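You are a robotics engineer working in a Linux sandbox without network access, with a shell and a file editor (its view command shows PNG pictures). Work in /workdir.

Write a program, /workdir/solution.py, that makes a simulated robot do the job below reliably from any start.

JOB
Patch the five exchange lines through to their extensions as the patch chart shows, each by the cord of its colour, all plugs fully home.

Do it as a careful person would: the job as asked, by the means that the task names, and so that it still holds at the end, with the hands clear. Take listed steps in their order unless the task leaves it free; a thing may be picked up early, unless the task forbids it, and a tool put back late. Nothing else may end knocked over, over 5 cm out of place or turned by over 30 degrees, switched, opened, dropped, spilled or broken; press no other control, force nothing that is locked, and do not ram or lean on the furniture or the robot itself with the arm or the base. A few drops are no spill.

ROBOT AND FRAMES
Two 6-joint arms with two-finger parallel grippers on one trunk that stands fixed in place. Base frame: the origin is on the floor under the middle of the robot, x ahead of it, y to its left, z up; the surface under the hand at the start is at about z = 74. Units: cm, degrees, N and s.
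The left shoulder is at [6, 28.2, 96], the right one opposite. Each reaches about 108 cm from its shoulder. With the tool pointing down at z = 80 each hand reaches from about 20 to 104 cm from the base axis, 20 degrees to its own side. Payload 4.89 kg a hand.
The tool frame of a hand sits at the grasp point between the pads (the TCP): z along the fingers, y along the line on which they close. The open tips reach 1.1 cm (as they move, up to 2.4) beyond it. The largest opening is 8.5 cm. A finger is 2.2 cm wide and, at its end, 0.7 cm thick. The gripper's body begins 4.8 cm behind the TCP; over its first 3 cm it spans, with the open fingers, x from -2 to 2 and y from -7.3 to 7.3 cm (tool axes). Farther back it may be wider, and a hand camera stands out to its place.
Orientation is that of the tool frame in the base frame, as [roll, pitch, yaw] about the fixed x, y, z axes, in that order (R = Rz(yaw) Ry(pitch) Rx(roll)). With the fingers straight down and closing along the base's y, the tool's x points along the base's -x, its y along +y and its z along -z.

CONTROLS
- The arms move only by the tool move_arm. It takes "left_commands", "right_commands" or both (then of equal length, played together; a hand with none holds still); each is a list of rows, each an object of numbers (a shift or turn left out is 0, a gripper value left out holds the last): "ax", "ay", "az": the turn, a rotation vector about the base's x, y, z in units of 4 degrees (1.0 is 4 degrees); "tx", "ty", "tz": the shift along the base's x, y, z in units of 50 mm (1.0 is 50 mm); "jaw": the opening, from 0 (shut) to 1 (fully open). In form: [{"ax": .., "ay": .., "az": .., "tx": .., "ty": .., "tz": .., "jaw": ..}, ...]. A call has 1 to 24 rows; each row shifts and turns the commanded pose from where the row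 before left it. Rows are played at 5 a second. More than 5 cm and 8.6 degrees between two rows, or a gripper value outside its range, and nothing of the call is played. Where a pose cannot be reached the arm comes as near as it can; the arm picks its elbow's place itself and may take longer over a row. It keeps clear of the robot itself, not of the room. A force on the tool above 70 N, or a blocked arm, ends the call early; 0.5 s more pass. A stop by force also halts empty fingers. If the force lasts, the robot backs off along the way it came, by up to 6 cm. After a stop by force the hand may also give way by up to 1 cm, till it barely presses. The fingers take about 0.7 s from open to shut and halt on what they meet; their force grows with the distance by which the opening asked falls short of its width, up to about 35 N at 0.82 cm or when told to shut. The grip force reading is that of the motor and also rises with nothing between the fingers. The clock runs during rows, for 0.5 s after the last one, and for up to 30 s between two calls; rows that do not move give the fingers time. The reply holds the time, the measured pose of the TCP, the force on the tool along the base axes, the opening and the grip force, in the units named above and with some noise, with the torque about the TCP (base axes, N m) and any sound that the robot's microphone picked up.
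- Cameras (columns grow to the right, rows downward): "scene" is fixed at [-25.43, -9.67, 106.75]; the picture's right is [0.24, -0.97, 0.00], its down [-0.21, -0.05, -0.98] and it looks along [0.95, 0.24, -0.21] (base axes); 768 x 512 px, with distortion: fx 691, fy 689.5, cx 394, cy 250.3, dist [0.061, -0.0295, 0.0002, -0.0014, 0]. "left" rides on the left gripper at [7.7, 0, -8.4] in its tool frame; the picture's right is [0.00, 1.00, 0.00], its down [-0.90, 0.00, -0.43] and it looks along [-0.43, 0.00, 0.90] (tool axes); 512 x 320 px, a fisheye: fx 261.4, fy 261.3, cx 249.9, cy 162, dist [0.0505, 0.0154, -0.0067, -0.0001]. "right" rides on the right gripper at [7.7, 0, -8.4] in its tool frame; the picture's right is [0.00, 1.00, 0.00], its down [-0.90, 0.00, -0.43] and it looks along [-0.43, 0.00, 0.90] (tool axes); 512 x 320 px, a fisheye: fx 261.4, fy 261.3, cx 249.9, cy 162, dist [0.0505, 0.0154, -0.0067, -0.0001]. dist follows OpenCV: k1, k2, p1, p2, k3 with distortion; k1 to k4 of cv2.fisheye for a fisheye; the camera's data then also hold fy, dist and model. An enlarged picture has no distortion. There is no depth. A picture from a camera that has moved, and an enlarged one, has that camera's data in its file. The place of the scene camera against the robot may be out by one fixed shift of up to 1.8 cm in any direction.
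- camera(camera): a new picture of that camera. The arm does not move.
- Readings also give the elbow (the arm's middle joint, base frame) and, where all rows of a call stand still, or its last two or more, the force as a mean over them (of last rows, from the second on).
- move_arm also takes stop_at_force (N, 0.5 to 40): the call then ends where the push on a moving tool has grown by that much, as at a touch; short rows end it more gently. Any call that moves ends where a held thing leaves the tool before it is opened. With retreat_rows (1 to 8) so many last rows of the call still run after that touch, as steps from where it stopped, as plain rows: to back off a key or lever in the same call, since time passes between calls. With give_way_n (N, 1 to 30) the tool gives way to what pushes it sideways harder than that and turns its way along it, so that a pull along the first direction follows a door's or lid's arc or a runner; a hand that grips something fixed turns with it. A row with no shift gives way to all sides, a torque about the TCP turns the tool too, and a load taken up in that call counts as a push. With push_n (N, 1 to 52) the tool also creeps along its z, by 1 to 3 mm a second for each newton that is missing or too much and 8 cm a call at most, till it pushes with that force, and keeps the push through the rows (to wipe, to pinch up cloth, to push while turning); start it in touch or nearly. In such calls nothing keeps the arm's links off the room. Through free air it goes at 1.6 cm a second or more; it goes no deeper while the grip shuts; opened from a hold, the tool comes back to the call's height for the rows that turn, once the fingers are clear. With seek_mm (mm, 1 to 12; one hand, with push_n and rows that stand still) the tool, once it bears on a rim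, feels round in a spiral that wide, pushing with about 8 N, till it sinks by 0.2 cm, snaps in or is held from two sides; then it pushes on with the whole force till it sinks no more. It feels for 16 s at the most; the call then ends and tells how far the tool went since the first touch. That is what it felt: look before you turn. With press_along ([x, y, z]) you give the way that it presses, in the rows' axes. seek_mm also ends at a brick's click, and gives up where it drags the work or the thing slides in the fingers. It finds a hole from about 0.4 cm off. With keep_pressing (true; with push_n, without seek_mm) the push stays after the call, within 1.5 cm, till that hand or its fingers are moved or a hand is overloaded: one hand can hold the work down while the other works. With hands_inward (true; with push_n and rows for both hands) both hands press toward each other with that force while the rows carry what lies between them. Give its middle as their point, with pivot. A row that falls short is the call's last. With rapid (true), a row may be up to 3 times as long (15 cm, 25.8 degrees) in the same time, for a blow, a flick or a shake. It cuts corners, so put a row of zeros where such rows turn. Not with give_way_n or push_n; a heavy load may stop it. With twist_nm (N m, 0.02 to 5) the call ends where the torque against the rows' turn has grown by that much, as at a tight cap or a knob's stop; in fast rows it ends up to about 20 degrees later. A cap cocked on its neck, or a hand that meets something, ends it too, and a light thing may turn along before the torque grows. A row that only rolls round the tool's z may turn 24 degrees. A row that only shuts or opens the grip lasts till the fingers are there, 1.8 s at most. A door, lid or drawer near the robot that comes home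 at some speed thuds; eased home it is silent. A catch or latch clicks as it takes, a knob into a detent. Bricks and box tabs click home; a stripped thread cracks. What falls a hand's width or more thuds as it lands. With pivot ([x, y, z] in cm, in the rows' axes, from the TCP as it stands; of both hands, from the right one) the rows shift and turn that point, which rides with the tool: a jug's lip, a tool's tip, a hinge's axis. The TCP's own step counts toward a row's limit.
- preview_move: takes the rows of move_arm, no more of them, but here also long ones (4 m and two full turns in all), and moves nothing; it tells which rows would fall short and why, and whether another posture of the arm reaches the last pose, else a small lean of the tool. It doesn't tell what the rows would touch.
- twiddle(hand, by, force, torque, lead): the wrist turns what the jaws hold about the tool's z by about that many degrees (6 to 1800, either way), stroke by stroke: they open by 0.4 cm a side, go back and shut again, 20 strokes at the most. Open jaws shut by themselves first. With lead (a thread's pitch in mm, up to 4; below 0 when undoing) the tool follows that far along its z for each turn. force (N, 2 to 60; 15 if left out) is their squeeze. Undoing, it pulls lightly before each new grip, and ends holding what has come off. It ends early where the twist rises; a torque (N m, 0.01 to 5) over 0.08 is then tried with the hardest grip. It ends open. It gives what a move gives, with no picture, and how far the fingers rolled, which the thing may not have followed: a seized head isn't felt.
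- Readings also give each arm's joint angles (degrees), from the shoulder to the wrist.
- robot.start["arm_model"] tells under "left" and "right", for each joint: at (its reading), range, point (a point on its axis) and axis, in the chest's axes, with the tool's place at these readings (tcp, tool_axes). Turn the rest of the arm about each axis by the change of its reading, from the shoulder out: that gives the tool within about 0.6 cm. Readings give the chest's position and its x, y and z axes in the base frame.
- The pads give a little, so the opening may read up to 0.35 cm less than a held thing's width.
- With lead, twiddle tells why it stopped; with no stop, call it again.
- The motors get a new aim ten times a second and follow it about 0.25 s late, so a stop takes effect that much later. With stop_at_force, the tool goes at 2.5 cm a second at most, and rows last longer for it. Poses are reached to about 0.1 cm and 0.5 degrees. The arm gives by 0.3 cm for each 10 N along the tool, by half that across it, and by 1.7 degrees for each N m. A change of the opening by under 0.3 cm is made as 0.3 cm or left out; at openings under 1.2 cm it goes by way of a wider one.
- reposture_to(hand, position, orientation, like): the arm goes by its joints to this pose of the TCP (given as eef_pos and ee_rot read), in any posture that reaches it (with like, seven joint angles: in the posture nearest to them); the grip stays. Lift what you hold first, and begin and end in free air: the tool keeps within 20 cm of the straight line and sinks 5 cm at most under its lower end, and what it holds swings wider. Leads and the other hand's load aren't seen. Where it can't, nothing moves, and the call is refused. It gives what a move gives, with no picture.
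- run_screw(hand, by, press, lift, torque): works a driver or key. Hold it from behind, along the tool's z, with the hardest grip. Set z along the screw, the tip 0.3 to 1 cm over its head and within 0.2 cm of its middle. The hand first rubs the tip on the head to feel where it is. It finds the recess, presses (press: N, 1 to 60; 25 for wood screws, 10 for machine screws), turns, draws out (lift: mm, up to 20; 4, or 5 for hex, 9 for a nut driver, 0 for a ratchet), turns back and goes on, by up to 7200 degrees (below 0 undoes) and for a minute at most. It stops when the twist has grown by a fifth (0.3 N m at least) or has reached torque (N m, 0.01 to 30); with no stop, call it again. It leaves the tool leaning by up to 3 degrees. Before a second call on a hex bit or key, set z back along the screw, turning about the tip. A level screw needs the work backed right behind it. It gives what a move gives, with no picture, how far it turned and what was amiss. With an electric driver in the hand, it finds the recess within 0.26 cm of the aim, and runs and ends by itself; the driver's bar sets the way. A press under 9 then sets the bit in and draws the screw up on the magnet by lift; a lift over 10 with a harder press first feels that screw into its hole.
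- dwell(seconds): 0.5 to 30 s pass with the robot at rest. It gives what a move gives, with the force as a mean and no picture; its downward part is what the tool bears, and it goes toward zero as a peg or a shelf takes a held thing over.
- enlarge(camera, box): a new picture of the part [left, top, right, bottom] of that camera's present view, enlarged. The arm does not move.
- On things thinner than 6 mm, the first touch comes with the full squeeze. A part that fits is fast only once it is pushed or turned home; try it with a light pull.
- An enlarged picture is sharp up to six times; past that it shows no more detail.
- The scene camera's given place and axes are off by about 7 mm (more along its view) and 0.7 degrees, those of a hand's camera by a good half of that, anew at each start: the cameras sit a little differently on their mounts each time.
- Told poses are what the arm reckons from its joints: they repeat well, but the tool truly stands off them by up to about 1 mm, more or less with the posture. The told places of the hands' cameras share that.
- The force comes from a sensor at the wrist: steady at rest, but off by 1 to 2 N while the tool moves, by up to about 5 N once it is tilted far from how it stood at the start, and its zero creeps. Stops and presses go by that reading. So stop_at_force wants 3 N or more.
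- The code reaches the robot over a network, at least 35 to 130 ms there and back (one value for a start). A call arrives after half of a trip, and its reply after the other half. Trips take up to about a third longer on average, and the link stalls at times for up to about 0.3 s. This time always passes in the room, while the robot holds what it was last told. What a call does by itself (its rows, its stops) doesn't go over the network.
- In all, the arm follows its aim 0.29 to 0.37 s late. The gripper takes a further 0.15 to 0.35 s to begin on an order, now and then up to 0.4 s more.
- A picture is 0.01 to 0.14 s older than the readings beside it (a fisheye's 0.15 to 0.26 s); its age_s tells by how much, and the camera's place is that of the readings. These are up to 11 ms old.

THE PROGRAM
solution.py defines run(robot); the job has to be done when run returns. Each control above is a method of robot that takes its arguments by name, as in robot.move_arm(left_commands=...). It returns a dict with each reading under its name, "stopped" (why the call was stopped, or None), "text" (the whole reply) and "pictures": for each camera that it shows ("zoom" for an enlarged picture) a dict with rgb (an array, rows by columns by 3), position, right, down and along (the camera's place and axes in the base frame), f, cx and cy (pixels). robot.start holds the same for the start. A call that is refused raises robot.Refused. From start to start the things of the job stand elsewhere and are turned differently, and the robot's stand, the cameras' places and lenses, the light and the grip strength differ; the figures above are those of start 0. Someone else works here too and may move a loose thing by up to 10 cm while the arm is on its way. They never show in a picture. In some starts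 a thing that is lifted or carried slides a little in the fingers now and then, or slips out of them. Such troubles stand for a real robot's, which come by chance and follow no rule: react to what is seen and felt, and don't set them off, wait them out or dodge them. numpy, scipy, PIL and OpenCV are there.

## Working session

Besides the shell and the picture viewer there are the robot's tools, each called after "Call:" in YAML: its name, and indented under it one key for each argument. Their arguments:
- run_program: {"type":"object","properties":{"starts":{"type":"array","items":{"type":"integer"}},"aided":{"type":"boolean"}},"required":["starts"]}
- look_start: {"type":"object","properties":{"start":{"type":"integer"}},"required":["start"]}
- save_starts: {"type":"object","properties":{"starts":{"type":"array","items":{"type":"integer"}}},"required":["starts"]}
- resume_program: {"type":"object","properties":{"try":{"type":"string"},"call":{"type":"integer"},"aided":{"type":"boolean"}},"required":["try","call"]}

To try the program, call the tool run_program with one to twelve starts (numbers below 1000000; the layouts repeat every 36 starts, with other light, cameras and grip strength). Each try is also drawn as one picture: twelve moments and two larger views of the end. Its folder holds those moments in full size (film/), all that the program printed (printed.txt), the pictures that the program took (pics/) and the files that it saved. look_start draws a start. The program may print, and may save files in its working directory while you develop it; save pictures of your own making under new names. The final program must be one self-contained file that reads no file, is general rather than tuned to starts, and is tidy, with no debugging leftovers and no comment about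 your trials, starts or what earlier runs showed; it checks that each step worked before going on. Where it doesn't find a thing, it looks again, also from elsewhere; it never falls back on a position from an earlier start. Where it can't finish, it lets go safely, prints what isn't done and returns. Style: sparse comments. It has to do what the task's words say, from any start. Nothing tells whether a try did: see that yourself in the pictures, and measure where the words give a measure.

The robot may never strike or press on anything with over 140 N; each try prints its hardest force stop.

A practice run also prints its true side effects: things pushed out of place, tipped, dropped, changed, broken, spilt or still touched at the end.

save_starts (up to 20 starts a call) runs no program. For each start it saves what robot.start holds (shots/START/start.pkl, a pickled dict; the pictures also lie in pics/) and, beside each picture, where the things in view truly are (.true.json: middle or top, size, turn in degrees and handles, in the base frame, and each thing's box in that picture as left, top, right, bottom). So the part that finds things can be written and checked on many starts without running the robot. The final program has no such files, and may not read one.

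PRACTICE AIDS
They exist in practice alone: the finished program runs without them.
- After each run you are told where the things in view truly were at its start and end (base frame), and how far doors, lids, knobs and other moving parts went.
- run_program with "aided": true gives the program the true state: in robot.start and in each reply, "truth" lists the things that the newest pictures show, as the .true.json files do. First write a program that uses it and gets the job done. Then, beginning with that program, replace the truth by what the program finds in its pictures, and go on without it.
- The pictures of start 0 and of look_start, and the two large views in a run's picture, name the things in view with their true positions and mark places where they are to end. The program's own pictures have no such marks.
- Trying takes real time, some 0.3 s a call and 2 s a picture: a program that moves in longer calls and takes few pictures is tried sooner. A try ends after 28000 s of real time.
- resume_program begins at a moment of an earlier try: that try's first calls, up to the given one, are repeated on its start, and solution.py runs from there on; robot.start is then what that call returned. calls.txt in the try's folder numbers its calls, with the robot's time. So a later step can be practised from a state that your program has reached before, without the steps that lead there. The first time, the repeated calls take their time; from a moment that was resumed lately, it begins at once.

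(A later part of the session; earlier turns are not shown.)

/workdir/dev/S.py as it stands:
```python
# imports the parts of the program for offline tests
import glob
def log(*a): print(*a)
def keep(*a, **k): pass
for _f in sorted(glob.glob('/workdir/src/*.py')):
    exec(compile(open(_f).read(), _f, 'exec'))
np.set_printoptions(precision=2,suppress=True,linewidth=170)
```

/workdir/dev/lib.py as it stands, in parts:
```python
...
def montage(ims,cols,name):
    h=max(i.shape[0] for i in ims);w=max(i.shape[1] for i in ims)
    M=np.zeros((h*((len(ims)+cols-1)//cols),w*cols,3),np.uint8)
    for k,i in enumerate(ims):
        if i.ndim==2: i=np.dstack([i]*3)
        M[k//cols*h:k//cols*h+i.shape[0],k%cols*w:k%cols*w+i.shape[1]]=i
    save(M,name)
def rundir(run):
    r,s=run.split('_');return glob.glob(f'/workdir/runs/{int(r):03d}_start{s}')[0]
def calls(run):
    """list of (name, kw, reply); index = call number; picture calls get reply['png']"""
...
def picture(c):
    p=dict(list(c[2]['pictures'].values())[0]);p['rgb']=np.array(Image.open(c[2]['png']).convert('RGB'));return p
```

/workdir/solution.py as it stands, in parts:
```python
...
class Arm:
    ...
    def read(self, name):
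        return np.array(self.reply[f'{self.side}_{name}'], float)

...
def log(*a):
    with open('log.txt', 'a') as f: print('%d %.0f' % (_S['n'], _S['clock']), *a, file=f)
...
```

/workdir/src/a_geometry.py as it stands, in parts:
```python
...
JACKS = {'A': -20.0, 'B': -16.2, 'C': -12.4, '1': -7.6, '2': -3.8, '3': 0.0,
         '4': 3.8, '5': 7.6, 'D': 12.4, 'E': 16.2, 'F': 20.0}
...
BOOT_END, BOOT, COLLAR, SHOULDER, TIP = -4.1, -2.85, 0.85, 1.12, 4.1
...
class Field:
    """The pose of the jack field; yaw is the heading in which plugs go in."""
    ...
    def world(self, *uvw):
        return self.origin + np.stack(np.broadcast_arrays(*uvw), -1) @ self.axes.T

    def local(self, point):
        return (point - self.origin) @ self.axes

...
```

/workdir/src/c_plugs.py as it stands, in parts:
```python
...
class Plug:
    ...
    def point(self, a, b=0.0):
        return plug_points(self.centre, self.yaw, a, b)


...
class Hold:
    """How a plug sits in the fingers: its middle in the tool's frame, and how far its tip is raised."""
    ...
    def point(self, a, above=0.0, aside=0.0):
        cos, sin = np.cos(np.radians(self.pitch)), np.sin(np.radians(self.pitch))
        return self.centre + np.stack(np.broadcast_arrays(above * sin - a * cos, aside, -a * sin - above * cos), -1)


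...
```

View /workdir/view/a.png

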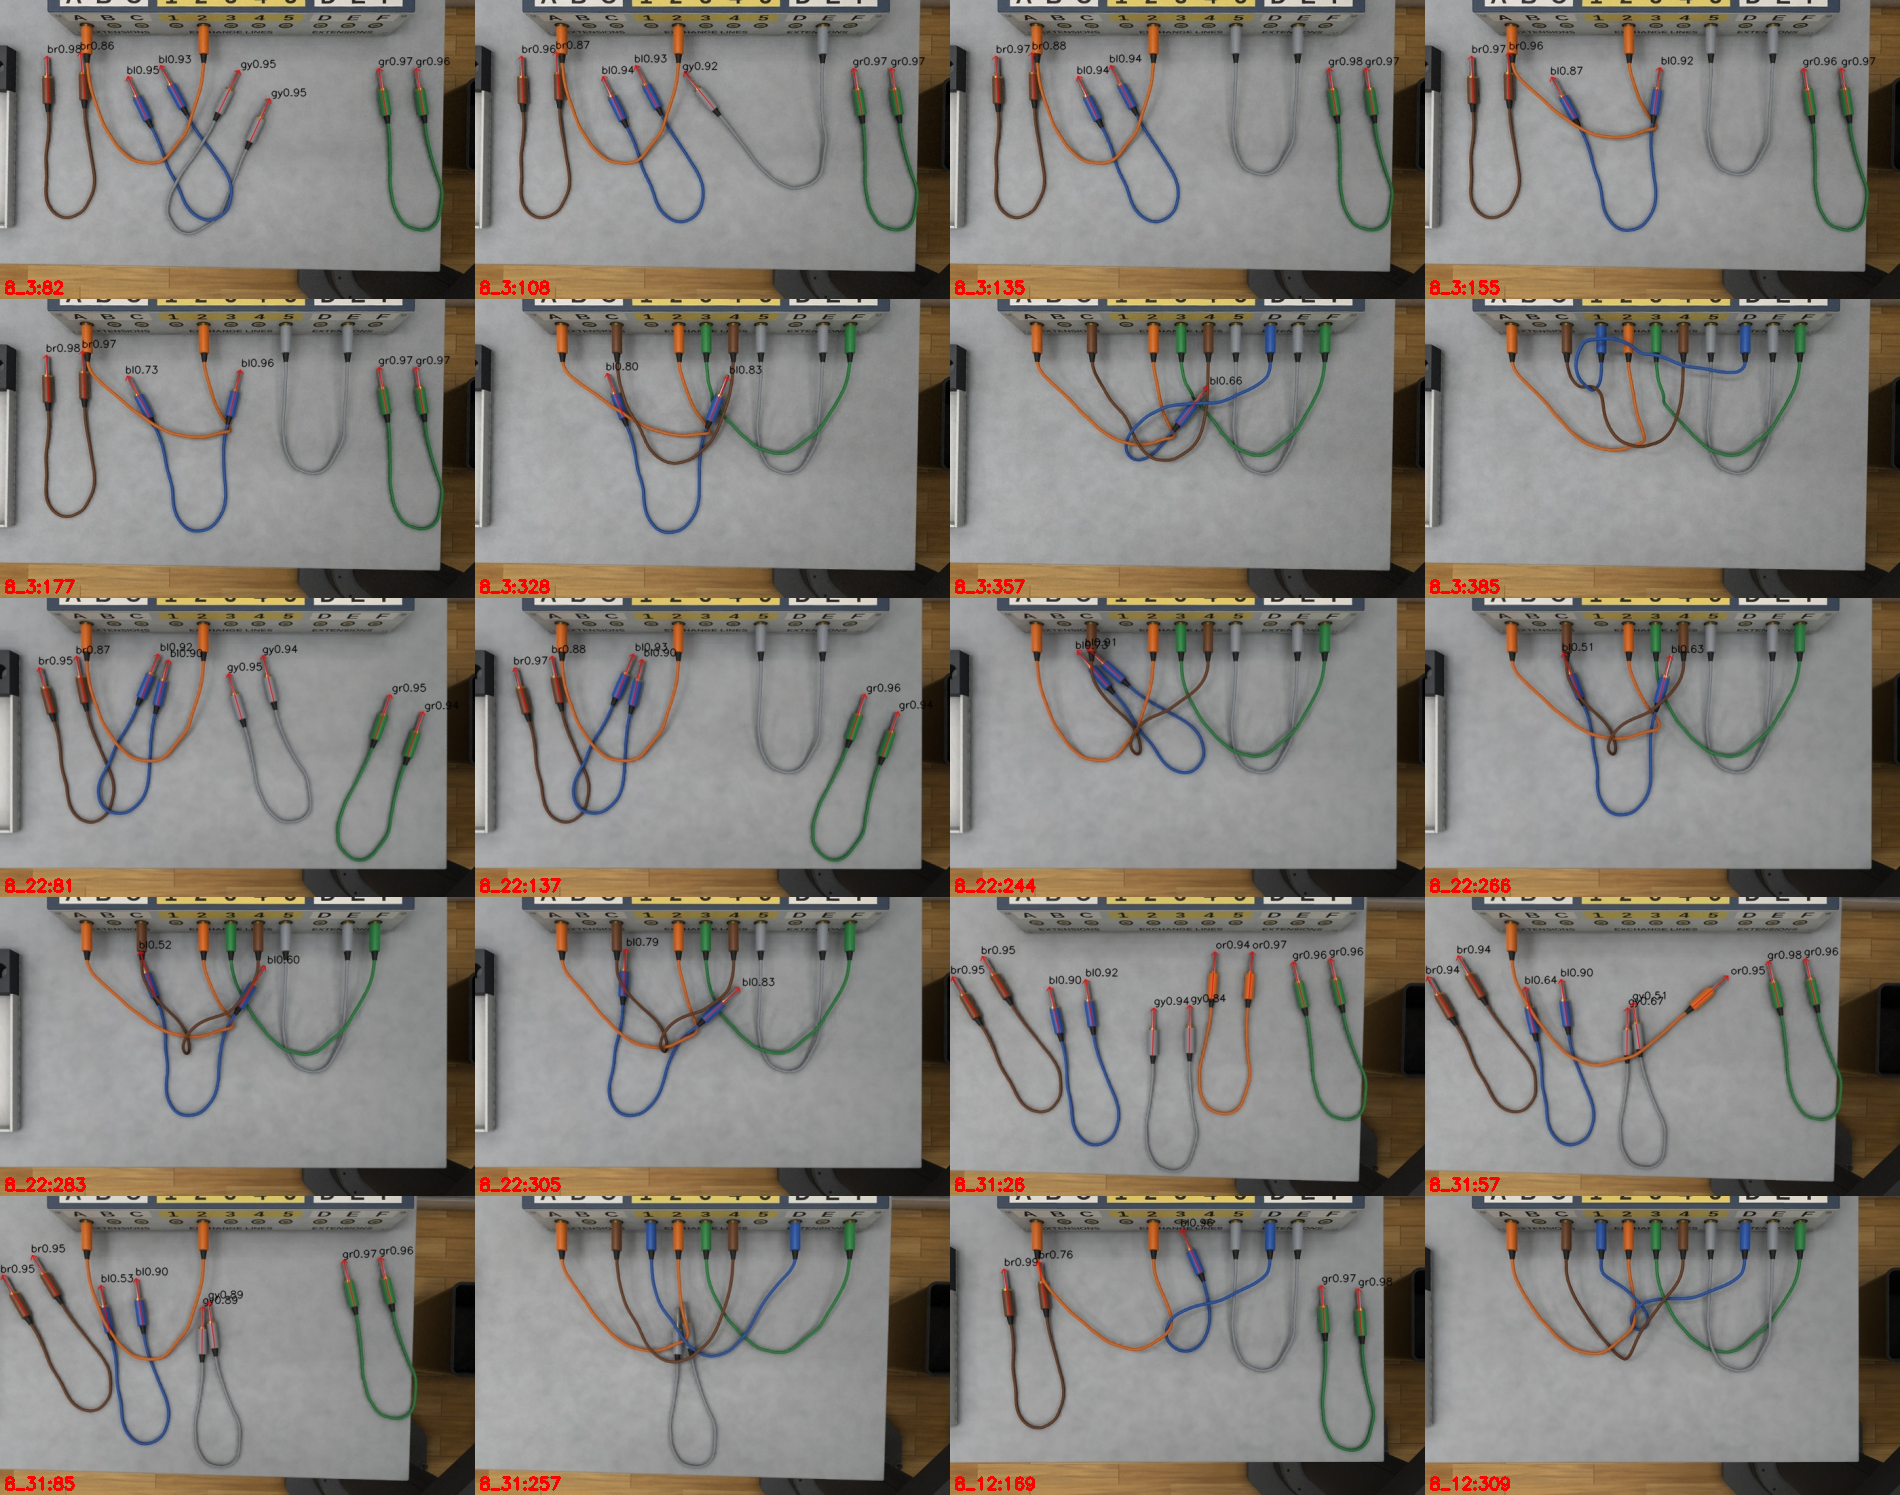

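```bash
cd /workdir
ls -l --time-style=full-iso runs/008_start0/solution.py runs/008_start*/log.txt | awk '{print $7,$9}' | cut -c1-8,19- | tr '\n' ' '; echo
python - <<'EOF'
import re,glob,numpy as np
np.set_printoptions(precision=2,suppress=True,linewidth=170)
rows=[]
for f in sorted(glob.glob('runs/008_start*/log.txt')):
    L=open(f).read().split('\n')
    for i,l in enumerate(L):
        if 'hold prior' in l and 'hold seen' in L[i+3]:
            num=lambda s:[float(x) for x in re.findall(r'-?\d+\.?\d*',s)]
            a=num(l);b=num(L[i+3]);rows.append([int(f.split('start')[1].split('/')[0]),a[0],a[6]-a[2],a[8]-a[4],90-a[9],num(L[i+1])[2],num(L[i+2])[2],a[6]-b[2],a[8]-b[4],b[5],num(L[i+4])[-1],num(L[i+5])[2]])
R=np.array(rows);print(len(R),'start call dx dz tilt mboot mbrass ex ez pitch ringq enter');print(np.percentile(R[:,2:],[5,50,95],axis=0))
print(R[(abs(R[:,2])>.25)|(abs(R[:,3]+.08)>.15)|(R[:,4]>4)|(R[:,-1]<.9)|(R[:,-2]<.7)])
EOF
grep -h "gap" runs/008_start{2,3,12}/log.txt | awk '{printf "%s %s %s %.2f;", $3=="gap"?"=":"", $4,substr($5,1,5),$6} $3=="gap"&&($4=="C"||$4=="5"||$4=="F"){print ""}'; grep -h " shut" runs/008_start*/log.txt | awk '{printf "%s ",$4}'
```

```text
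04:09:39 runs/008_start0/log.txt 03:27:09 runs/008_start0/solution.py 04:10:17 runs/008_start1/log.txt 03:48:32 runs/008_start12/log.txt 03:49:44 runs/008_start2/log.txt 03:57:08 runs/008_start22/log.txt 03:59:37 runs/008_start3/log.txt 03:45:13 runs/008_start31/log.txt 03:57:01 runs/008_start5/log.txt 
76 start call dx dz tilt mboot mbrass ex ez pitch ringq enter
[[-0.13 -0.23 -1.25 -0.06 -0.07 -0.1  -0.23 -1.88  0.83  0.37]
 [-0.01 -0.08  0.    0.02  0.02 -0.01 -0.09  0.2   0.9   1.19]
 [ 0.09  0.06  4.    0.18  0.21  0.14  0.05  1.62  0.92  1.59]]
[[  0.    93.    -0.04  -0.06   0.    -0.02   0.04  -0.03  -0.04   1.4    0.9    0.16]
 [  0.   130.     0.06  -0.09   2.    -0.    -0.02   0.05  -0.1   -0.5    0.9    0.85]
 [  1.   283.     0.    -0.04   0.     0.12   0.04   0.06  -0.06  -1.7    0.92   0.43]
 [ 12.   293.     0.12  -0.04   0.    -0.1   -0.1    0.03  -0.05   0.2    0.65   0.99]
 [  2.   236.    -0.19  -0.18   0.     0.04   0.08  -0.14  -0.16   0.5    0.9    0.18]
 [  2.   278.    -0.05  -0.29   0.     0.02   0.08  -0.01  -0.26   0.8    0.9    1.19]
 [ 22.   319.     0.    -1.02   3.     0.72   1.02   0.75  -0.81   3.7    0.86   0.73]
 [  3.    66.     0.09  -0.01   7.     0.26   0.     0.2   -0.07  -4.     0.92   1.19]
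 [  3.    94.     0.07   0.08   0.    -0.    -0.04   0.05   0.07  -0.2    0.9    1.58]
 [  3.   120.     0.05   0.07   0.    -0.04  -0.02   0.02   0.08   0.3    0.9    1.64]
 [  3.   246.     0.06   0.08   0.     0.02  -0.06   0.04   0.05  -1.2    0.89   1.23]
 [  3.   273.     0.06   0.09   0.     0.04  -0.04   0.06   0.07  -1.3    0.91   1.58]
 [ 31.   149.     0.    -0.05   0.    -0.02   0.02   0.    -0.04   0.7    0.91   0.08]
 [ 31.   239.    -0.45  -0.17  -2.     0.46   0.52  -0.02  -0.1    0.3    0.87   1.07]
 [  5.    38.    -0.08  -0.11   0.    -0.04  -0.02  -0.1   -0.1    0.4    0.87  -0.02]
 [  5.   237.     0.23  -0.18   8.     0.1   -0.18   0.19  -0.28  -4.9    0.89   1.23]
 [  5.   367.     0.09  -0.98  -4.     0.38   1.     0.61  -0.63   9.2    0.8    0.46]]
 boot 0.06 1.00; brass 0.04 1.00;= A 0.050 0.32; boot 0.0 0.95; brass 0.04 0.99;= C 0.020 0.73;
 boot 0.06 1.00; brass 0.02 1.00;= 1 0.040 0.75; boot 0.08 1.00; brass 0.04 1.00;= 2 0.060 0.29; boot 0.04 0.99; brass 0.04 1.00;= 3 0.040 0.77; boot 0.0 0.94; brass 0.08 0.99;= 4 0.040 0.69; boot 0.06 0.99; brass 0.04 0.99;= 5 0.050 0.57;
 boot 0.04 1.00; brass 0.0 1.00;= D 0.020 0.77; boot 0.04 0.99; brass 0.04 1.00;= E 0.040 0.54; boot 0.02 0.99; brass 0.02 1.00;= F 0.020 0.78;
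 boot 0.1 1.00; brass 0.06 1.00;= A 0.080 0.33; boot 0.06 0.97; brass 0.08 1.00;= C 0.070 0.72;
 boot 0.14 0.98; brass 0.12 1.00;= 1 0.130 0.75; boot 0.12 1.00; brass 0.1 1.00;= 2 0.110 0.29; boot 0.7 0.97; brass 0.08 1.00;= 3 0.390 0.77; boot 0.02 0.96; brass 0.08 0.99;= 4 0.050 0.70; boot 0.06 0.99; brass 0.08 1.00;= 5 0.070 0.59;
 boot 0.1 1.00; brass 0.06 1.00;= D 0.080 0.77; boot 0.08 1.00; brass 0.08 0.99;= E 0.080 0.51; boot 0.08 0.99; brass 0.06 1.00;= F 0.070 0.77;
 boot 0.06 1.00; brass 0.04 1.00;= A 0.050 0.35; boot 0.02 0.96; brass 0.06 1.00;= C 0.040 0.73;
 boot 0.08 0.99; brass 0.04 1.00;= 1 0.060 0.75; boot 0.1 1.00; brass 0.08 1.00;= 2 0.090 0.32; boot 0.06 0.98; brass 0.06 1.00;= 3 0.060 0.77; boot 0.04 0.95; brass 0.1 1.00;= 4 0.070 0.71; boot 0.1 1.00; brass 0.1 1.00;= 5 0.100 0.60;
 boot 0.08 0.99; brass 0.04 1.00;= D 0.060 0.77; boot 0.08 0.99; brass 0.08 1.00;= E 0.080 0.55; boot 0.08 0.99; brass 0.06 1.00;= F 0.070 0.77;
1.44 1.4 1.44 1.4 1.44 1.44 1.44 1.44 1.4 1.44 1.4 1.4 1.4 1.4 1.4 1.44 1.4 1.4 1.4 1.4 1.4 1.4 1.44 1.44 1.44 1.4 1.28 1.4 1.4 1.4 1.4 1.4 1.4 1.4 1.4 1.4 1.4 1.4 1.4 1.44 1.4 1.44 1.4 1.43 1.41 1.41 1.41 1.41 1.41 1.41 1.41 1.41 1.41 1.4 1.44 1.44 1.4 1.4 1.4 1.44 1.4 1.44 1.4 1.4 1.4 1.4 1.4 1.4 1.4 1.45 1.4 1.45 1.4 1.45 1.4 1.52 1.4 1.45 1.4 1.43 1.4 1.4 1.4 1.43 1.43 1.43 1.4 1.41 1.41 1.41 1.41 1.41 1.41 1.41 1.41 1.44 1.41 0.04 the 1.44 1.41 
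```

```bash
cd /workdir && for a in 0:93 31:149 5:38 2:236 1:283 5:367; do s=${a%:*}; c=${a#*:}; echo "# $a"; awk -v c=$c '$1>=c && $1<c+24 && /ring|enter|push 16/' runs/008_start$s/log.txt | cut -c1-62; done
cat > dev/t11.py <<'EOF'
from S import *
import lib,re
ims=[]
for run,n in (('8_22',319),('8_5',367),('8_5',237),('8_31',239),('8_0',331),('8_0',38)):
    C=lib.calls(run)
    while not C[n][2].get('png'): n+=1
    ims.append(cv2.resize(lib.picture(C[n])['rgb'][::-1,::-1],(320,320),interpolation=cv2.INTER_AREA))
lib.montage(ims,6,'a')
EOF
cd dev; python t11.py
```

```text
# 0:93
94 155 ring [-0.05 -0.   -0.02] 0.9
99 163 enter 0.16 [ 0.42 -0.02 -0.2 ] stopped in row 6 (left h
102 167 enter -0.2 [-0.05  0.5   0.1 ] stopped in row 5 (left 
106 177 enter 1.75 [ 0.48  1.54 -0.1 ] stopped in row 2 (left 
107 179 push 16 1.83 [ 0.1  -1.14 -2.2 ] False 1.4 True
# 31:149
150 263 ring [ 0.04  0.   -0.02] 0.91
152 267 enter 0.08 [0.34 0.36 0.6 ] stopped in row 7 (left han
157 274 enter -0.02 [0.34 0.65 0.3 ] stopped in row 6 (left ha
160 293 enter 2.4 [0.57 2.21 0.  ] stopped in row 2 (left hand
161 295 push 16 2.88 [ 0.07  0.07 -1.  ] True 1.4 True
# 5:38
39 60 ring [-0.06  0.   -0.11] 0.87
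42 65 enter -0.02 [-0.31 -0.55 -0.1 ] stopped in row 6 (left h
47 73 enter -0.01 [-0.44 -0.26  0.4 ] stopped in row 7 (left h
51 84 enter 1.65 [0.45 2.03 0.3 ] stopped in row 2 (left hand)
52 86 push 16 1.78 [ 0.31 -0.94 -0.5 ] False 1.41 True
# 2:236
237 431 ring [-0.04  0.    0.  ] 0.9
242 439 enter 0.18 [-0.42 -0.28  0.7 ] stopped in row 7 (left 
248 448 enter -0.05 [-0.43  0.56  0.  ] stopped in row 6 (left
254 461 enter 1.66 [ 0.63  1.2  -0.1 ] stopped in row 2 (left 
255 463 push 16 1.81 [ 0.29 -0.56 -0.5 ] False 1.41 True
# 1:283
284 512 ring [0.03 0.   0.06] 0.92
286 516 enter 0.43 [ 0.93 -0.66 -2.2 ] stopped in row 9 (left 
291 522 enter -0.14 [-0.23  0.59  1.6 ] stopped in row 6 (left
294 531 enter 1.87 [-0.15  2.08  0.5 ] stopped in row 2 (left 
295 534 push 16 2.79 [ 0.02  0.92 -0.9 ] True 1.4 True
# 5:367
368 644 ring [-0.06 -0.   -0.01] 0.8
373 652 enter 0.46 [-0.12  0.29 -0.1 ] stopped in row 9 (left 
376 657 enter 0.17 [-0.19 -0.55  0.  ] stopped in row 7 (left 
382 666 enter 1.1 [ 0.1   0.35 -0.7 ] stopped in row 2 (left h
383 671 push 16 2.86 [-0.14  0.01 -2.4 ] True 1.41 True
```

View /workdir/view/a.png

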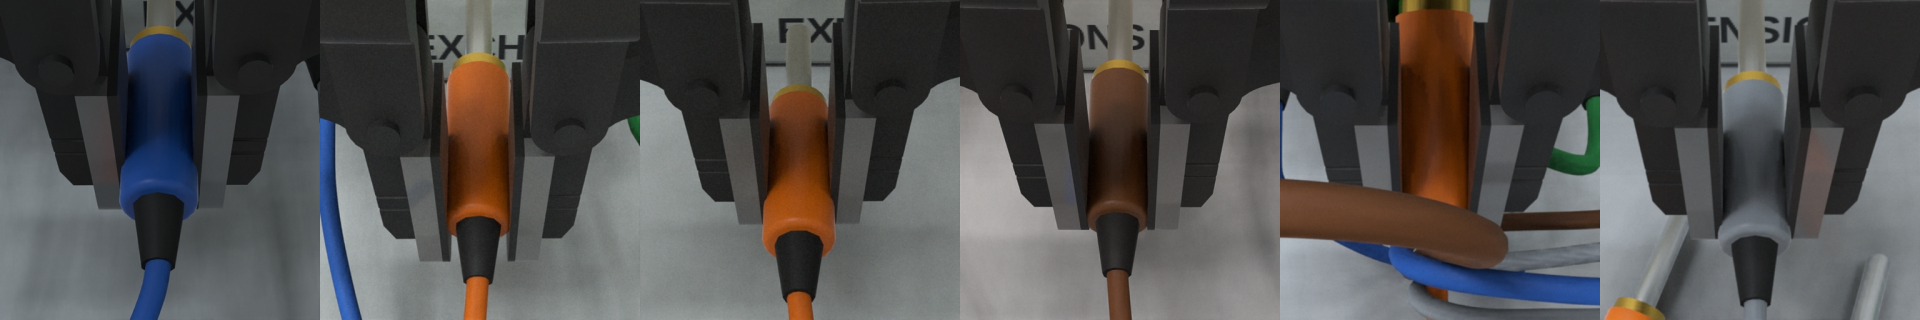

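```bash
cd /workdir/dev && cat > t12.py <<'EOF'
from S import *
import lib,re,sys
num=lambda s:[float(x) for x in re.findall(r'-?\d+\.?\d*',s)]
def ax(r): return Rotation.from_euler('xyz',r['left_ee_rot'],degrees=True).as_matrix()
rows=[]
for s in (0,1,2,3,5,12,22,31):
    run=f'8_{s}';C=lib.calls(run);L=open(lib.rundir(run)+'/log.txt').read().split('\n')
    f=num([l for l in L if ' field ' in l][0]);F=Field(*f[2:6])
    T=[t for c in C[:20] for t in c[2].get('truth') or [] if t['name']=='jack field'][0]
    dF=np.array(T['centre'])-F.world(0,-5.5,4.4);dF=dF@F.axes
    for i,l in enumerate(L):
        if '==' in l: jack=l.split()[-1]
        if 'hold seen' in l and 'enter' in L[i+2]:
            b=num(l);ring=num(L[i+1])[2:5];e=num(L[i+2]);n=int(e[0])
            h=Hold(np.array(b[2:5]),b[5]);r=C[n][2];r0=C[n-1][2]
            tgt=np.array([JACKS[jack],0,4.2])+ring
            tip=lambda r:F.local(np.array(r['left_eef_pos'])+ax(r)@h.point(TIP))-tgt
            d=(np.array(b[6:9])-h.centre)
            rows.append([s,n,e[2],*tip(r0)[[0,2]],*tip(r)[[0,2]],d[1],-d[2]-dF[2]+ring[2],ring[0],ring[2],b[5],90-b[9]])
R=np.array(rows);print('s n depth start(u,w) end(u,w) dy dw ring(u,w) pitch tilt');ok=R[:,2]>.8
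print(np.percentile(R[ok,2:],[2,25,50,75,98],axis=0));print(R[~ok])
EOF
python t12.py
```

```text
s n depth start(u,w) end(u,w) dy dw ring(u,w) pitch tilt
[[ 0.96 -0.08 -0.05 -0.07 -0.14 -0.08 -0.1  -0.09 -0.08 -3.46 -2.  ]
 [ 1.13 -0.02 -0.02 -0.01 -0.04 -0.03 -0.03 -0.07 -0.04 -0.8   0.  ]
 [ 1.2   0.02  0.01  0.04 -0.   -0.01  0.01 -0.04 -0.02  0.1   0.  ]
 [ 1.32  0.05  0.03  0.09  0.02  0.02  0.05 -0.01  0.    0.6   0.  ]
 [ 1.67  0.11  0.07  0.12  0.07  0.06  0.17  0.07  0.05  1.98  5.92]]
[[  0.    99.     0.16  -0.02  -0.04   0.03   0.03   0.06  -0.01  -0.05  -0.02   1.4    0.  ]
 [  1.   286.     0.43   0.02  -0.03  -0.04  -0.15  -0.     0.11   0.03   0.06  -1.7    0.  ]
 [  2.   242.     0.18  -0.04  -0.07   0.05  -0.04  -0.02   0.    -0.04   0.     0.5    0.  ]
 [  5.    42.    -0.02   0.08   0.01   0.15   0.     0.03  -0.07  -0.06  -0.11   0.4    0.  ]
 [  5.   373.     0.46  -0.24  -0.03  -0.24  -0.03   0.06   0.56  -0.06  -0.01   9.2   -4.  ]
 [ 22.   322.     0.73   0.02  -0.02   0.    -0.03  -0.03   0.77  -0.01   0.02   3.7    3.  ]
 [ 31.   152.     0.08  -0.01  -0.06  -0.01  -0.04  -0.03  -0.06   0.04  -0.02   0.7    0.  ]]
```

```bash
cd /workdir && ls -la . src dev && wc -l src/*.py
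```

```text
.:
total 92
drwxr-xr-x  9 agent agent  4096 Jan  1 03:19 .
drwxr-xr-x 22 root  root   4096 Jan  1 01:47 ..
-rw-r--r--  1 agent agent   380 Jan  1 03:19 build.py
drwxr-xr-x  2 agent agent  4096 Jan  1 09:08 dev
drwxr-xr-x  2 agent agent  4096 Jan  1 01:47 pics
drwxr-xr-x 25 agent agent  4096 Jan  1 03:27 runs
drwxr-xr-x 38 agent agent  4096 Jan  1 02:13 shots
-rw-r--r--  1 agent agent 47861 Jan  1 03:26 solution.py
drwxr-xr-x  2 agent agent  4096 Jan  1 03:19 src
drwxr-xr-x  3 agent agent  4096 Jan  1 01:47 start0
drwxr-xr-x  2 agent agent  4096 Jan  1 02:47 view

dev:
total 140
drwxr-xr-x 2 agent agent 4096 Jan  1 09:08 .
drwxr-xr-x 9 agent agent 4096 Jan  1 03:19 ..
-rw-r--r-- 1 agent agent  270 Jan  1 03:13 S.py
-rw-r--r-- 1 agent agent 3535 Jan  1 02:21 aided1.py
-rw-r--r-- 1 agent agent 2906 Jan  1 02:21 base.py
-rw-r--r-- 1 agent agent  244 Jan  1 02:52 cal0.pkl
-rw-r--r-- 1 agent agent  244 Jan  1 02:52 cal17.pkl
-rw-r--r-- 1 agent agent  244 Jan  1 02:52 cal22.pkl
-rw-r--r-- 1 agent agent  244 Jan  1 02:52 cal26.pkl
-rw-r--r-- 1 agent agent  244 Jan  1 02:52 cal31.pkl
-rw-r--r-- 1 agent agent  244 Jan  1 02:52 cal33.pkl
-rw-r--r-- 1 agent agent  244 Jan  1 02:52 cal5.pkl
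-rw-r--r-- 1 agent agent 1876 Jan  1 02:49 collect1.py
-rw-r--r-- 1 agent agent 2250 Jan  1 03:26 lib.py
-rw-r--r-- 1 agent agent  975 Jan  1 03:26 mk.py
-rw-r--r-- 1 agent agent 1105 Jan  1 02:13 mont.py
-rw-r--r-- 1 agent agent  599 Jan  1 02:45 mr.py
-rw-r--r-- 1 agent agent  598 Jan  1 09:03 ms.py
-rw-r--r-- 1 agent agent  658 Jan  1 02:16 mz.py
-rw-r--r-- 1 agent agent 2929 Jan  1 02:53 p1.py
-rw-r--r-- 1 agent agent  124 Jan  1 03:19 short.py
-rw-r--r-- 1 agent agent 2326 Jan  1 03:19 suffix.py
-rw-r--r-- 1 agent agent  965 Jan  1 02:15 t1.py
-rw-r--r-- 1 agent agent 1357 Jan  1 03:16 t10.py
-rw-r--r-- 1 agent agent  312 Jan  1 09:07 t11.py
-rw-r--r-- 1 agent agent 1243 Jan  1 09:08 t12.py
-rw-r--r-- 1 agent agent  805 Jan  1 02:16 t2.py
-rw-r--r-- 1 agent agent  337 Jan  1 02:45 t3.py
-rw-r--r-- 1 agent agent 1729 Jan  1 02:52 t4.py
-rw-r--r-- 1 agent agent 1210 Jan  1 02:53 t5.py
-rw-r--r-- 1 agent agent 1417 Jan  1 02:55 t6.py
-rw-r--r-- 1 agent agent  807 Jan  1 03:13 t7.py
-rw-r--r-- 1 agent agent  418 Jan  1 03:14 t8.py
-rw-r--r-- 1 agent agent 1303 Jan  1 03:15 t9.py
-rw-r--r-- 1 agent agent  674 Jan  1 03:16 viz.py

src:
total 64
drwxr-xr-x 2 agent agent  4096 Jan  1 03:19 .
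drwxr-xr-x 9 agent agent  4096 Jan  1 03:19 ..
-rw-r--r-- 1 agent agent  5770 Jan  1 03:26 a_geometry.py
-rw-r--r-- 1 agent agent  7168 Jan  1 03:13 b_field.py
-rw-r--r-- 1 agent agent 10584 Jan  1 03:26 c_plugs.py
-rw-r--r-- 1 agent agent  4280 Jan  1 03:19 d_arm.py
-rw-r--r-- 1 agent agent 17733 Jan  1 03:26 e_job.py
  143 src/a_geometry.py
  147 src/b_field.py
  211 src/c_plugs.py
   96 src/d_arm.py
  360 src/e_job.py
  957 total
```

```bash
cd /workdir && cat src/a_geometry.py src/b_field.py
```

```text
"""Patches the exchange lines of a jack field through to their extensions, as its chart shows.

Lengths are in cm and angles in degrees. In the field's frame u runs to the right along its face,
v out of the face and w up from the table. Along a plug, a runs from its middle to its tip.
"""
from dataclasses import dataclass
from itertools import permutations

import cv2
import numpy as np
from scipy import ndimage
from scipy.optimize import least_squares, linear_sum_assignment, minimize
from scipy.spatial.transform import Rotation

UP = np.array([0.0, 0.0, 1.0])
TABLE_Z = 74.0
CAMERA_MOUNT = np.array([7.7, 0.0, -8.4])
CAMERA_AXES = np.array([[0.0, 1.0, 0.0], [-0.902, 0.0, -0.431], [-0.431, 0.0, 0.902]]).T
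FULL_OPENING = 8.5

JACKS = {'A': -20.0, 'B': -16.2, 'C': -12.4, '1': -7.6, '2': -3.8, '3': 0.0,
         '4': 3.8, '5': 7.6, 'D': 12.4, 'E': 16.2, 'F': 20.0}
JACK_HEIGHT = 4.2
FIELD_HALF, FIELD_DEPTH, FIELD_TOP = 23.5, 11.0, 8.8

BOOT_END, BOOT, COLLAR, SHOULDER, TIP = -4.1, -2.85, 0.85, 1.12, 4.1
BARREL_RADIUS, BOOT_RADIUS = 0.7, 0.475
HOME = 1.1  # v of the middle of a plug that is fully home
GRASP_HEIGHT, CARRY_HEIGHT = 2.65, 9.5  # w of the grasp point

# Colours relative to the bare table.
TONES = {'brown': (0.73, 0.49, 0.35), 'blue': (0.37, 0.6, 1.07), 'green': (0.35, 0.84, 0.47),
         'orange': (1.33, 0.67, 0.29), 'grey': (0.89, 0.91, 0.93)}


class Trouble(Exception):
    """A step did not work out."""


def heading(yaw):
    return np.array([np.cos(np.radians(yaw)), np.sin(np.radians(yaw)), 0.0])


def wrap(angle):
    return (angle + 180) % 360 - 180


def ramp(x, low, high):
    return np.clip((x - low) / (high - low), 0, 1)


def grid(left, right, near, far, step):
    return np.meshgrid(np.arange(left, right + step / 2, step), np.arange(near, far + step / 2, step))


def tool_axes(yaw, lean):
    """Fingers down and leaning towards the heading, with the camera on the far side from it."""
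    ahead, angle = heading(yaw), np.radians(lean)
    z = ahead * np.sin(angle) - UP * np.cos(angle)
    x = -ahead * np.cos(angle) - UP * np.sin(angle)
    return np.column_stack([x, np.cross(z, x), z])


class Field:
    """The pose of the jack field; yaw is the heading in which plugs go in."""

    def __init__(self, x, y, z, yaw):
        self.origin, self.yaw = np.array([x, y, z], float), float(yaw)
        self.axes = np.column_stack([heading(yaw - 90), heading(yaw + 180), UP])

    def world(self, *uvw):
        return self.origin + np.stack(np.broadcast_arrays(*uvw), -1) @ self.axes.T

    def local(self, point):
        return (point - self.origin) @ self.axes

    def moved(self, du, dv, turn):
        return Field(*self.world(du, dv, 0), self.yaw + turn)


class View:
    """A picture of the hand camera, with the camera's pose corrected for how it sits on its mount."""

    def __init__(self, picture, mount):
        self.picture = picture
        self.rgb = np.asarray(picture['rgb'], np.float32)
        self.centre = np.array([picture['cx'], picture['cy']])
        self.set_mount(mount)

    def set_mount(self, mount):
        told = np.column_stack([self.picture[key] for key in ('right', 'down', 'along')])
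        self.position = self.picture['position'] + told @ mount[:3]
        self.axes = told @ Rotation.from_rotvec(mount[3:], degrees=True).as_matrix()

    def project(self, points):
        q = (points - self.position) @ self.axes
        if self.picture.get('model') != 'fisheye':
            return self.centre + self.picture['f'] * q[..., :2] / np.maximum(q[..., 2:], 0.1)
        radius = np.linalg.norm(q[..., :2], axis=-1, keepdims=True) + 1e-9
        angle = np.minimum(np.arctan2(radius, q[..., 2:]), 1.4)
        bent = angle * np.polyval([*self.picture['dist'][::-1], 1], angle ** 2)
        return self.centre + self.picture['f'] * q[..., :2] * bent / radius

    def onto(self, points, z):
        """Where the lines of sight through these points come down to a height."""
        return points + (points - self.position) * (points[..., 2:] - z) / (self.position[2] - points[..., 2:])

    def sample(self, points):
        """Colours at a two-dimensional array of points; NaN outside the picture."""
        pixels = self.project(points).astype(np.float32)
        return cv2.remap(self.rgb, pixels, None, cv2.INTER_LINEAR, borderValue=(np.nan,) * 4)


def sample_all(views, points):
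    """The brightest of what the views show, so that a dark finger in one of them hides nothing."""
    return np.fmax.reduce([view.sample(points) for view in views])


def correlation(a, b):
    """Over the pixels that both pictures show; 0 if they share few."""
    shared = np.isfinite(a + b).reshape(*a.shape[:2], -1).all(-1)
    if shared.mean() < 0.3:
        return 0.0
    a, b = a[shared] - a[shared].mean(0), b[shared] - b[shared].mean(0)
    return float((a * b).sum() / np.sqrt((a * a).sum() * (b * b).sum() + 1e-9))


def peak(score):
    """Column and row of the highest score, to a fraction of a pixel, and that score (0 at the rim)."""
    row, col = np.unravel_index(np.argmax(score), score.shape)
    if not (0 < row < score.shape[0] - 1 and 0 < col < score.shape[1] - 1):
        return np.array([col, row], float), 0.0
    lines = score[row, col - 1:col + 2], score[row - 1:row + 2, col]
    shift = [0.5 * (a - c) / min(a - 2 * b + c, -1e-9) for a, b, c in lines]
    return np.array([col, row]) + shift, float(score[row, col])


def descend(cost, steps):
    """The nearby minimum of a cost around zero."""
    simplex = np.vstack([np.zeros(len(steps)), np.diag(steps)])
    options = {'initial_simplex': simplex, 'xatol': 0.01, 'fatol': 1e-4, 'maxfev': 200}
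    result = minimize(cost, simplex[0], method='Nelder-Mead', options=options)
    return result.x, result.fun


def top_pattern(u, v):
    """The field's top from afar: blue, with a yellow strip between two white ones."""
    pattern = np.full((*u.shape, 3), (60, 82, 115), np.float32)
    strip = (v > -3.56) & (v < -0.75)
    pattern[strip & (abs(u) < 9.43)] = (215, 200, 85)
    pattern[strip & (abs(u) > 10.6) & (abs(u) < 21.85)] = (205, 205, 205)
    return pattern


def opponent(rgb):
    light = rgb.mean(-1)
    return np.dstack([light, 2 * (rgb[..., :2].mean(-1) - rgb[..., 2])]).astype(np.float32)


def align_top(views, field, u, v, pattern):
    """Shifts and turns the field till its top, as seen, matches the pattern."""
    def cost(change):
        return -correlation(opponent(sample_all(views, field.moved(*change).world(u, v, FIELD_TOP))), pattern)

    change, least = descend(cost, [0.3, 0.3, 1.0])
    return field.moved(*change), -least


def search_field(views, around, z):
    """The best match of the field's top at any heading within 45 cm of a point, and its quality."""
    step = 0.4
    u, v = grid(-23.2, 23.2, -10.4, 0, step)
    pattern = opponent(top_pattern(u, v))
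    wide_u, wide_v = grid(-68, 68, -50, 50, step)
    best, found = -1, None
    for yaw in range(0, 360, 4):
        frame = Field(around[0], around[1], z, yaw)
        seen = opponent(np.nan_to_num(sample_all(views, frame.world(wide_u, wide_v, FIELD_TOP)), nan=100))
        (col, row), quality = peak(cv2.matchTemplate(seen, pattern, cv2.TM_CCOEFF_NORMED))
        if quality > best:
            best = quality
            found = frame.moved(wide_u[0, 0] - u[0, 0] + col * step, wide_v[0, 0] - v[0, 0] + row * step, 0)
    return align_top(views, found, u, v, pattern)


def find_jack(view, field, u, reach):
    """Where a jack's ring appears on the field's face, within reach of its place, and how surely."""
    step, half = 0.025, 44
    size = half + int(reach / step)
    du, dw = grid(-size, size, -size, size, 1)
    patch = np.nan_to_num(view.sample(field.world(u + du * step, 0, JACK_HEIGHT + dw * step)))
    radius = np.hypot(*grid(-half, half, -half, half, 1)) * step
    ring = cv2.GaussianBlur(np.float32(1 - 0.85 * (radius < 0.95) + 0.65 * (radius < 0.68)), (0, 0), 1.5)
    mask = np.float32((radius > 0.5) & (radius < 1.1))
    score = cv2.matchTemplate(patch[..., 0], ring, cv2.TM_CCOEFF_NORMED, mask=mask)
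    place, quality = peak(np.nan_to_num(score, posinf=0, neginf=0))
    du, dw = (place + half - size) * step
    return field.world(u + du, 0, JACK_HEIGHT + dw), quality


def calibrate(views, field):
    """Fits the field's pose and the camera's seat on its mount to the jacks seen from several sides."""
    def errors(x):
        for view in views:
            view.set_mount(x[4:])
        pose = Field(*x[:4])
        return np.concatenate([view.project(pose.world(u, 0, JACK_HEIGHT)) - pixel for view, u, pixel in seen])

    x = np.r_[field.origin, field.yaw, np.zeros(6)]
    for reach in (1.8, 0.4):
        seen = []
        for view in views:
            for u in JACKS.values():
                pixel = view.project(field.world(u, 0, JACK_HEIGHT))
                if pixel.min() > 30 and pixel.max() < 482:
                    place, quality = find_jack(view, field, u, reach)
                    if quality > 0.8:
                        seen.append((view, u, view.project(place)))
        if len(seen) < 14:
            raise Trouble('too few jacks were seen')
        x = least_squares(lambda x: np.r_[errors(x), x[4:]], x, loss='soft_l1').x
        field, scatter = Field(*x[:4]), np.percentile(abs(errors(x)), 90)
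    if scatter > 1.5 or len({id(view) for view, _, _ in seen}) < len(views) - 1:
        raise Trouble('the views of the jacks do not agree')
    return field, x[4:]


def glyph(light):
    """The biggest dark mark in a picture, cut out and brought to one size."""
    ink = ramp(light, np.percentile(light, 70), np.percentile(light, 2) - 1e-3)
    count, labels, stats, _ = cv2.connectedComponentsWithStats(np.uint8(ink > 0.5))
    if count < 2:
        return np.zeros((28, 24), np.float32)
    x, y, width, height, _ = stats[1 + np.argmax(stats[1:, 4])]
    mark = cv2.resize(np.float32(ink[y:y + height, x:x + width]), (24, 28), interpolation=cv2.INTER_AREA)
    return cv2.GaussianBlur(mark, (0, 0), 1)


def jack_labels(views, field):
    u, v = grid(-1.4, 1.4, -3.4, -0.9, 0.04)
    return {name: glyph(np.nan_to_num(sample_all(views, field.world(place + u, v, FIELD_TOP))[..., 0], nan=200))
            for name, place in JACKS.items()}


def find_bars(rgb):
    """The two ends of each of the chart's five colour bars, from the top down (the picture is upright)."""
    darkest = cv2.GaussianBlur(rgb.min(-1), (0, 0), 1)
    paper = cv2.morphologyEx(darkest, cv2.MORPH_CLOSE, np.ones((45, 1), np.uint8))
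    solid = np.uint8(ndimage.binary_fill_holes(darkest < 0.87 * paper))
    solid = cv2.morphologyEx(solid, cv2.MORPH_OPEN, np.ones((7, 15), np.uint8))
    bars = []
    for outline in cv2.findContours(solid, cv2.RETR_EXTERNAL, cv2.CHAIN_APPROX_NONE)[0]:
        centre, (length, width), angle = cv2.minAreaRect(outline)
        if width > length:
            length, width, angle = width, length, angle - 90
        if 5 * width < length < 16 * width and abs(angle) < 30 and cv2.contourArea(outline) > 0.75 * length * width:
            bars.append(centre + np.outer([-0.5, 0.5], heading(angle)[:2]) * length)
    bars.sort(key=lambda bar: bar[:, 1].mean())
    for bar in bars:
        length = bar[1, 0] - bar[0, 0]
        column = [other for other in bars if abs(other - bar)[:, 0].max() < 0.2 * length]
        if len(column) == 5:
            return np.float32(column)
    raise Trouble('the patch chart was not found')


def read_chart(rgb, labels):
    """{colour: (line, extension)}, read by comparing the chart's characters with the field's own."""
    rgb = np.ascontiguousarray(rgb[::-1, ::-1])
    corners = np.float32([[(x, 40 + 50 * row) for x in (100, 400)] for row in range(5)])
    warp, _ = cv2.findHomography(find_bars(rgb).reshape(-1, 2), corners.reshape(-1, 2))
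    if warp is None:
        raise Trouble('the patch chart was not found')
    chart = cv2.warpPerspective(rgb, warp, (520, 280), flags=cv2.INTER_CUBIC)
    rows = [chart[18 + 50 * row:63 + 50 * row] for row in range(5)]

    def name_column(left, names):
        marks = [glyph(row[:, left:left + 70].mean(-1)) for row in rows]
        fit = np.array([[correlation(mark, labels[name]) for name in names] for mark in marks])
        best = fit.argmax(1)
        log('chart', names, np.sort(fit, 1)[:, -2:].round(2).tolist())  #DEV
        if fit.max(1).min() < 0.7 or len(set(best)) < 5:
            raise Trouble('the patch chart could not be read')
        return [names[index] for index in best]

    paper = np.median(chart[20:260, 410:500].reshape(-1, 3), 0)
    tints = np.log([np.median(row[16:29, 115:165].reshape(-1, 3), 0) / paper + 0.05 for row in rows])
    gaps = tints[:, None] - np.log(np.array(list(TONES.values())) + 0.05)
    colours = [list(TONES)[index] for index in linear_sum_assignment(gaps.var(-1))[1]]
    return dict(zip(colours, zip(name_column(5, '12345'), name_column(420, 'ABCDEF'))))
```

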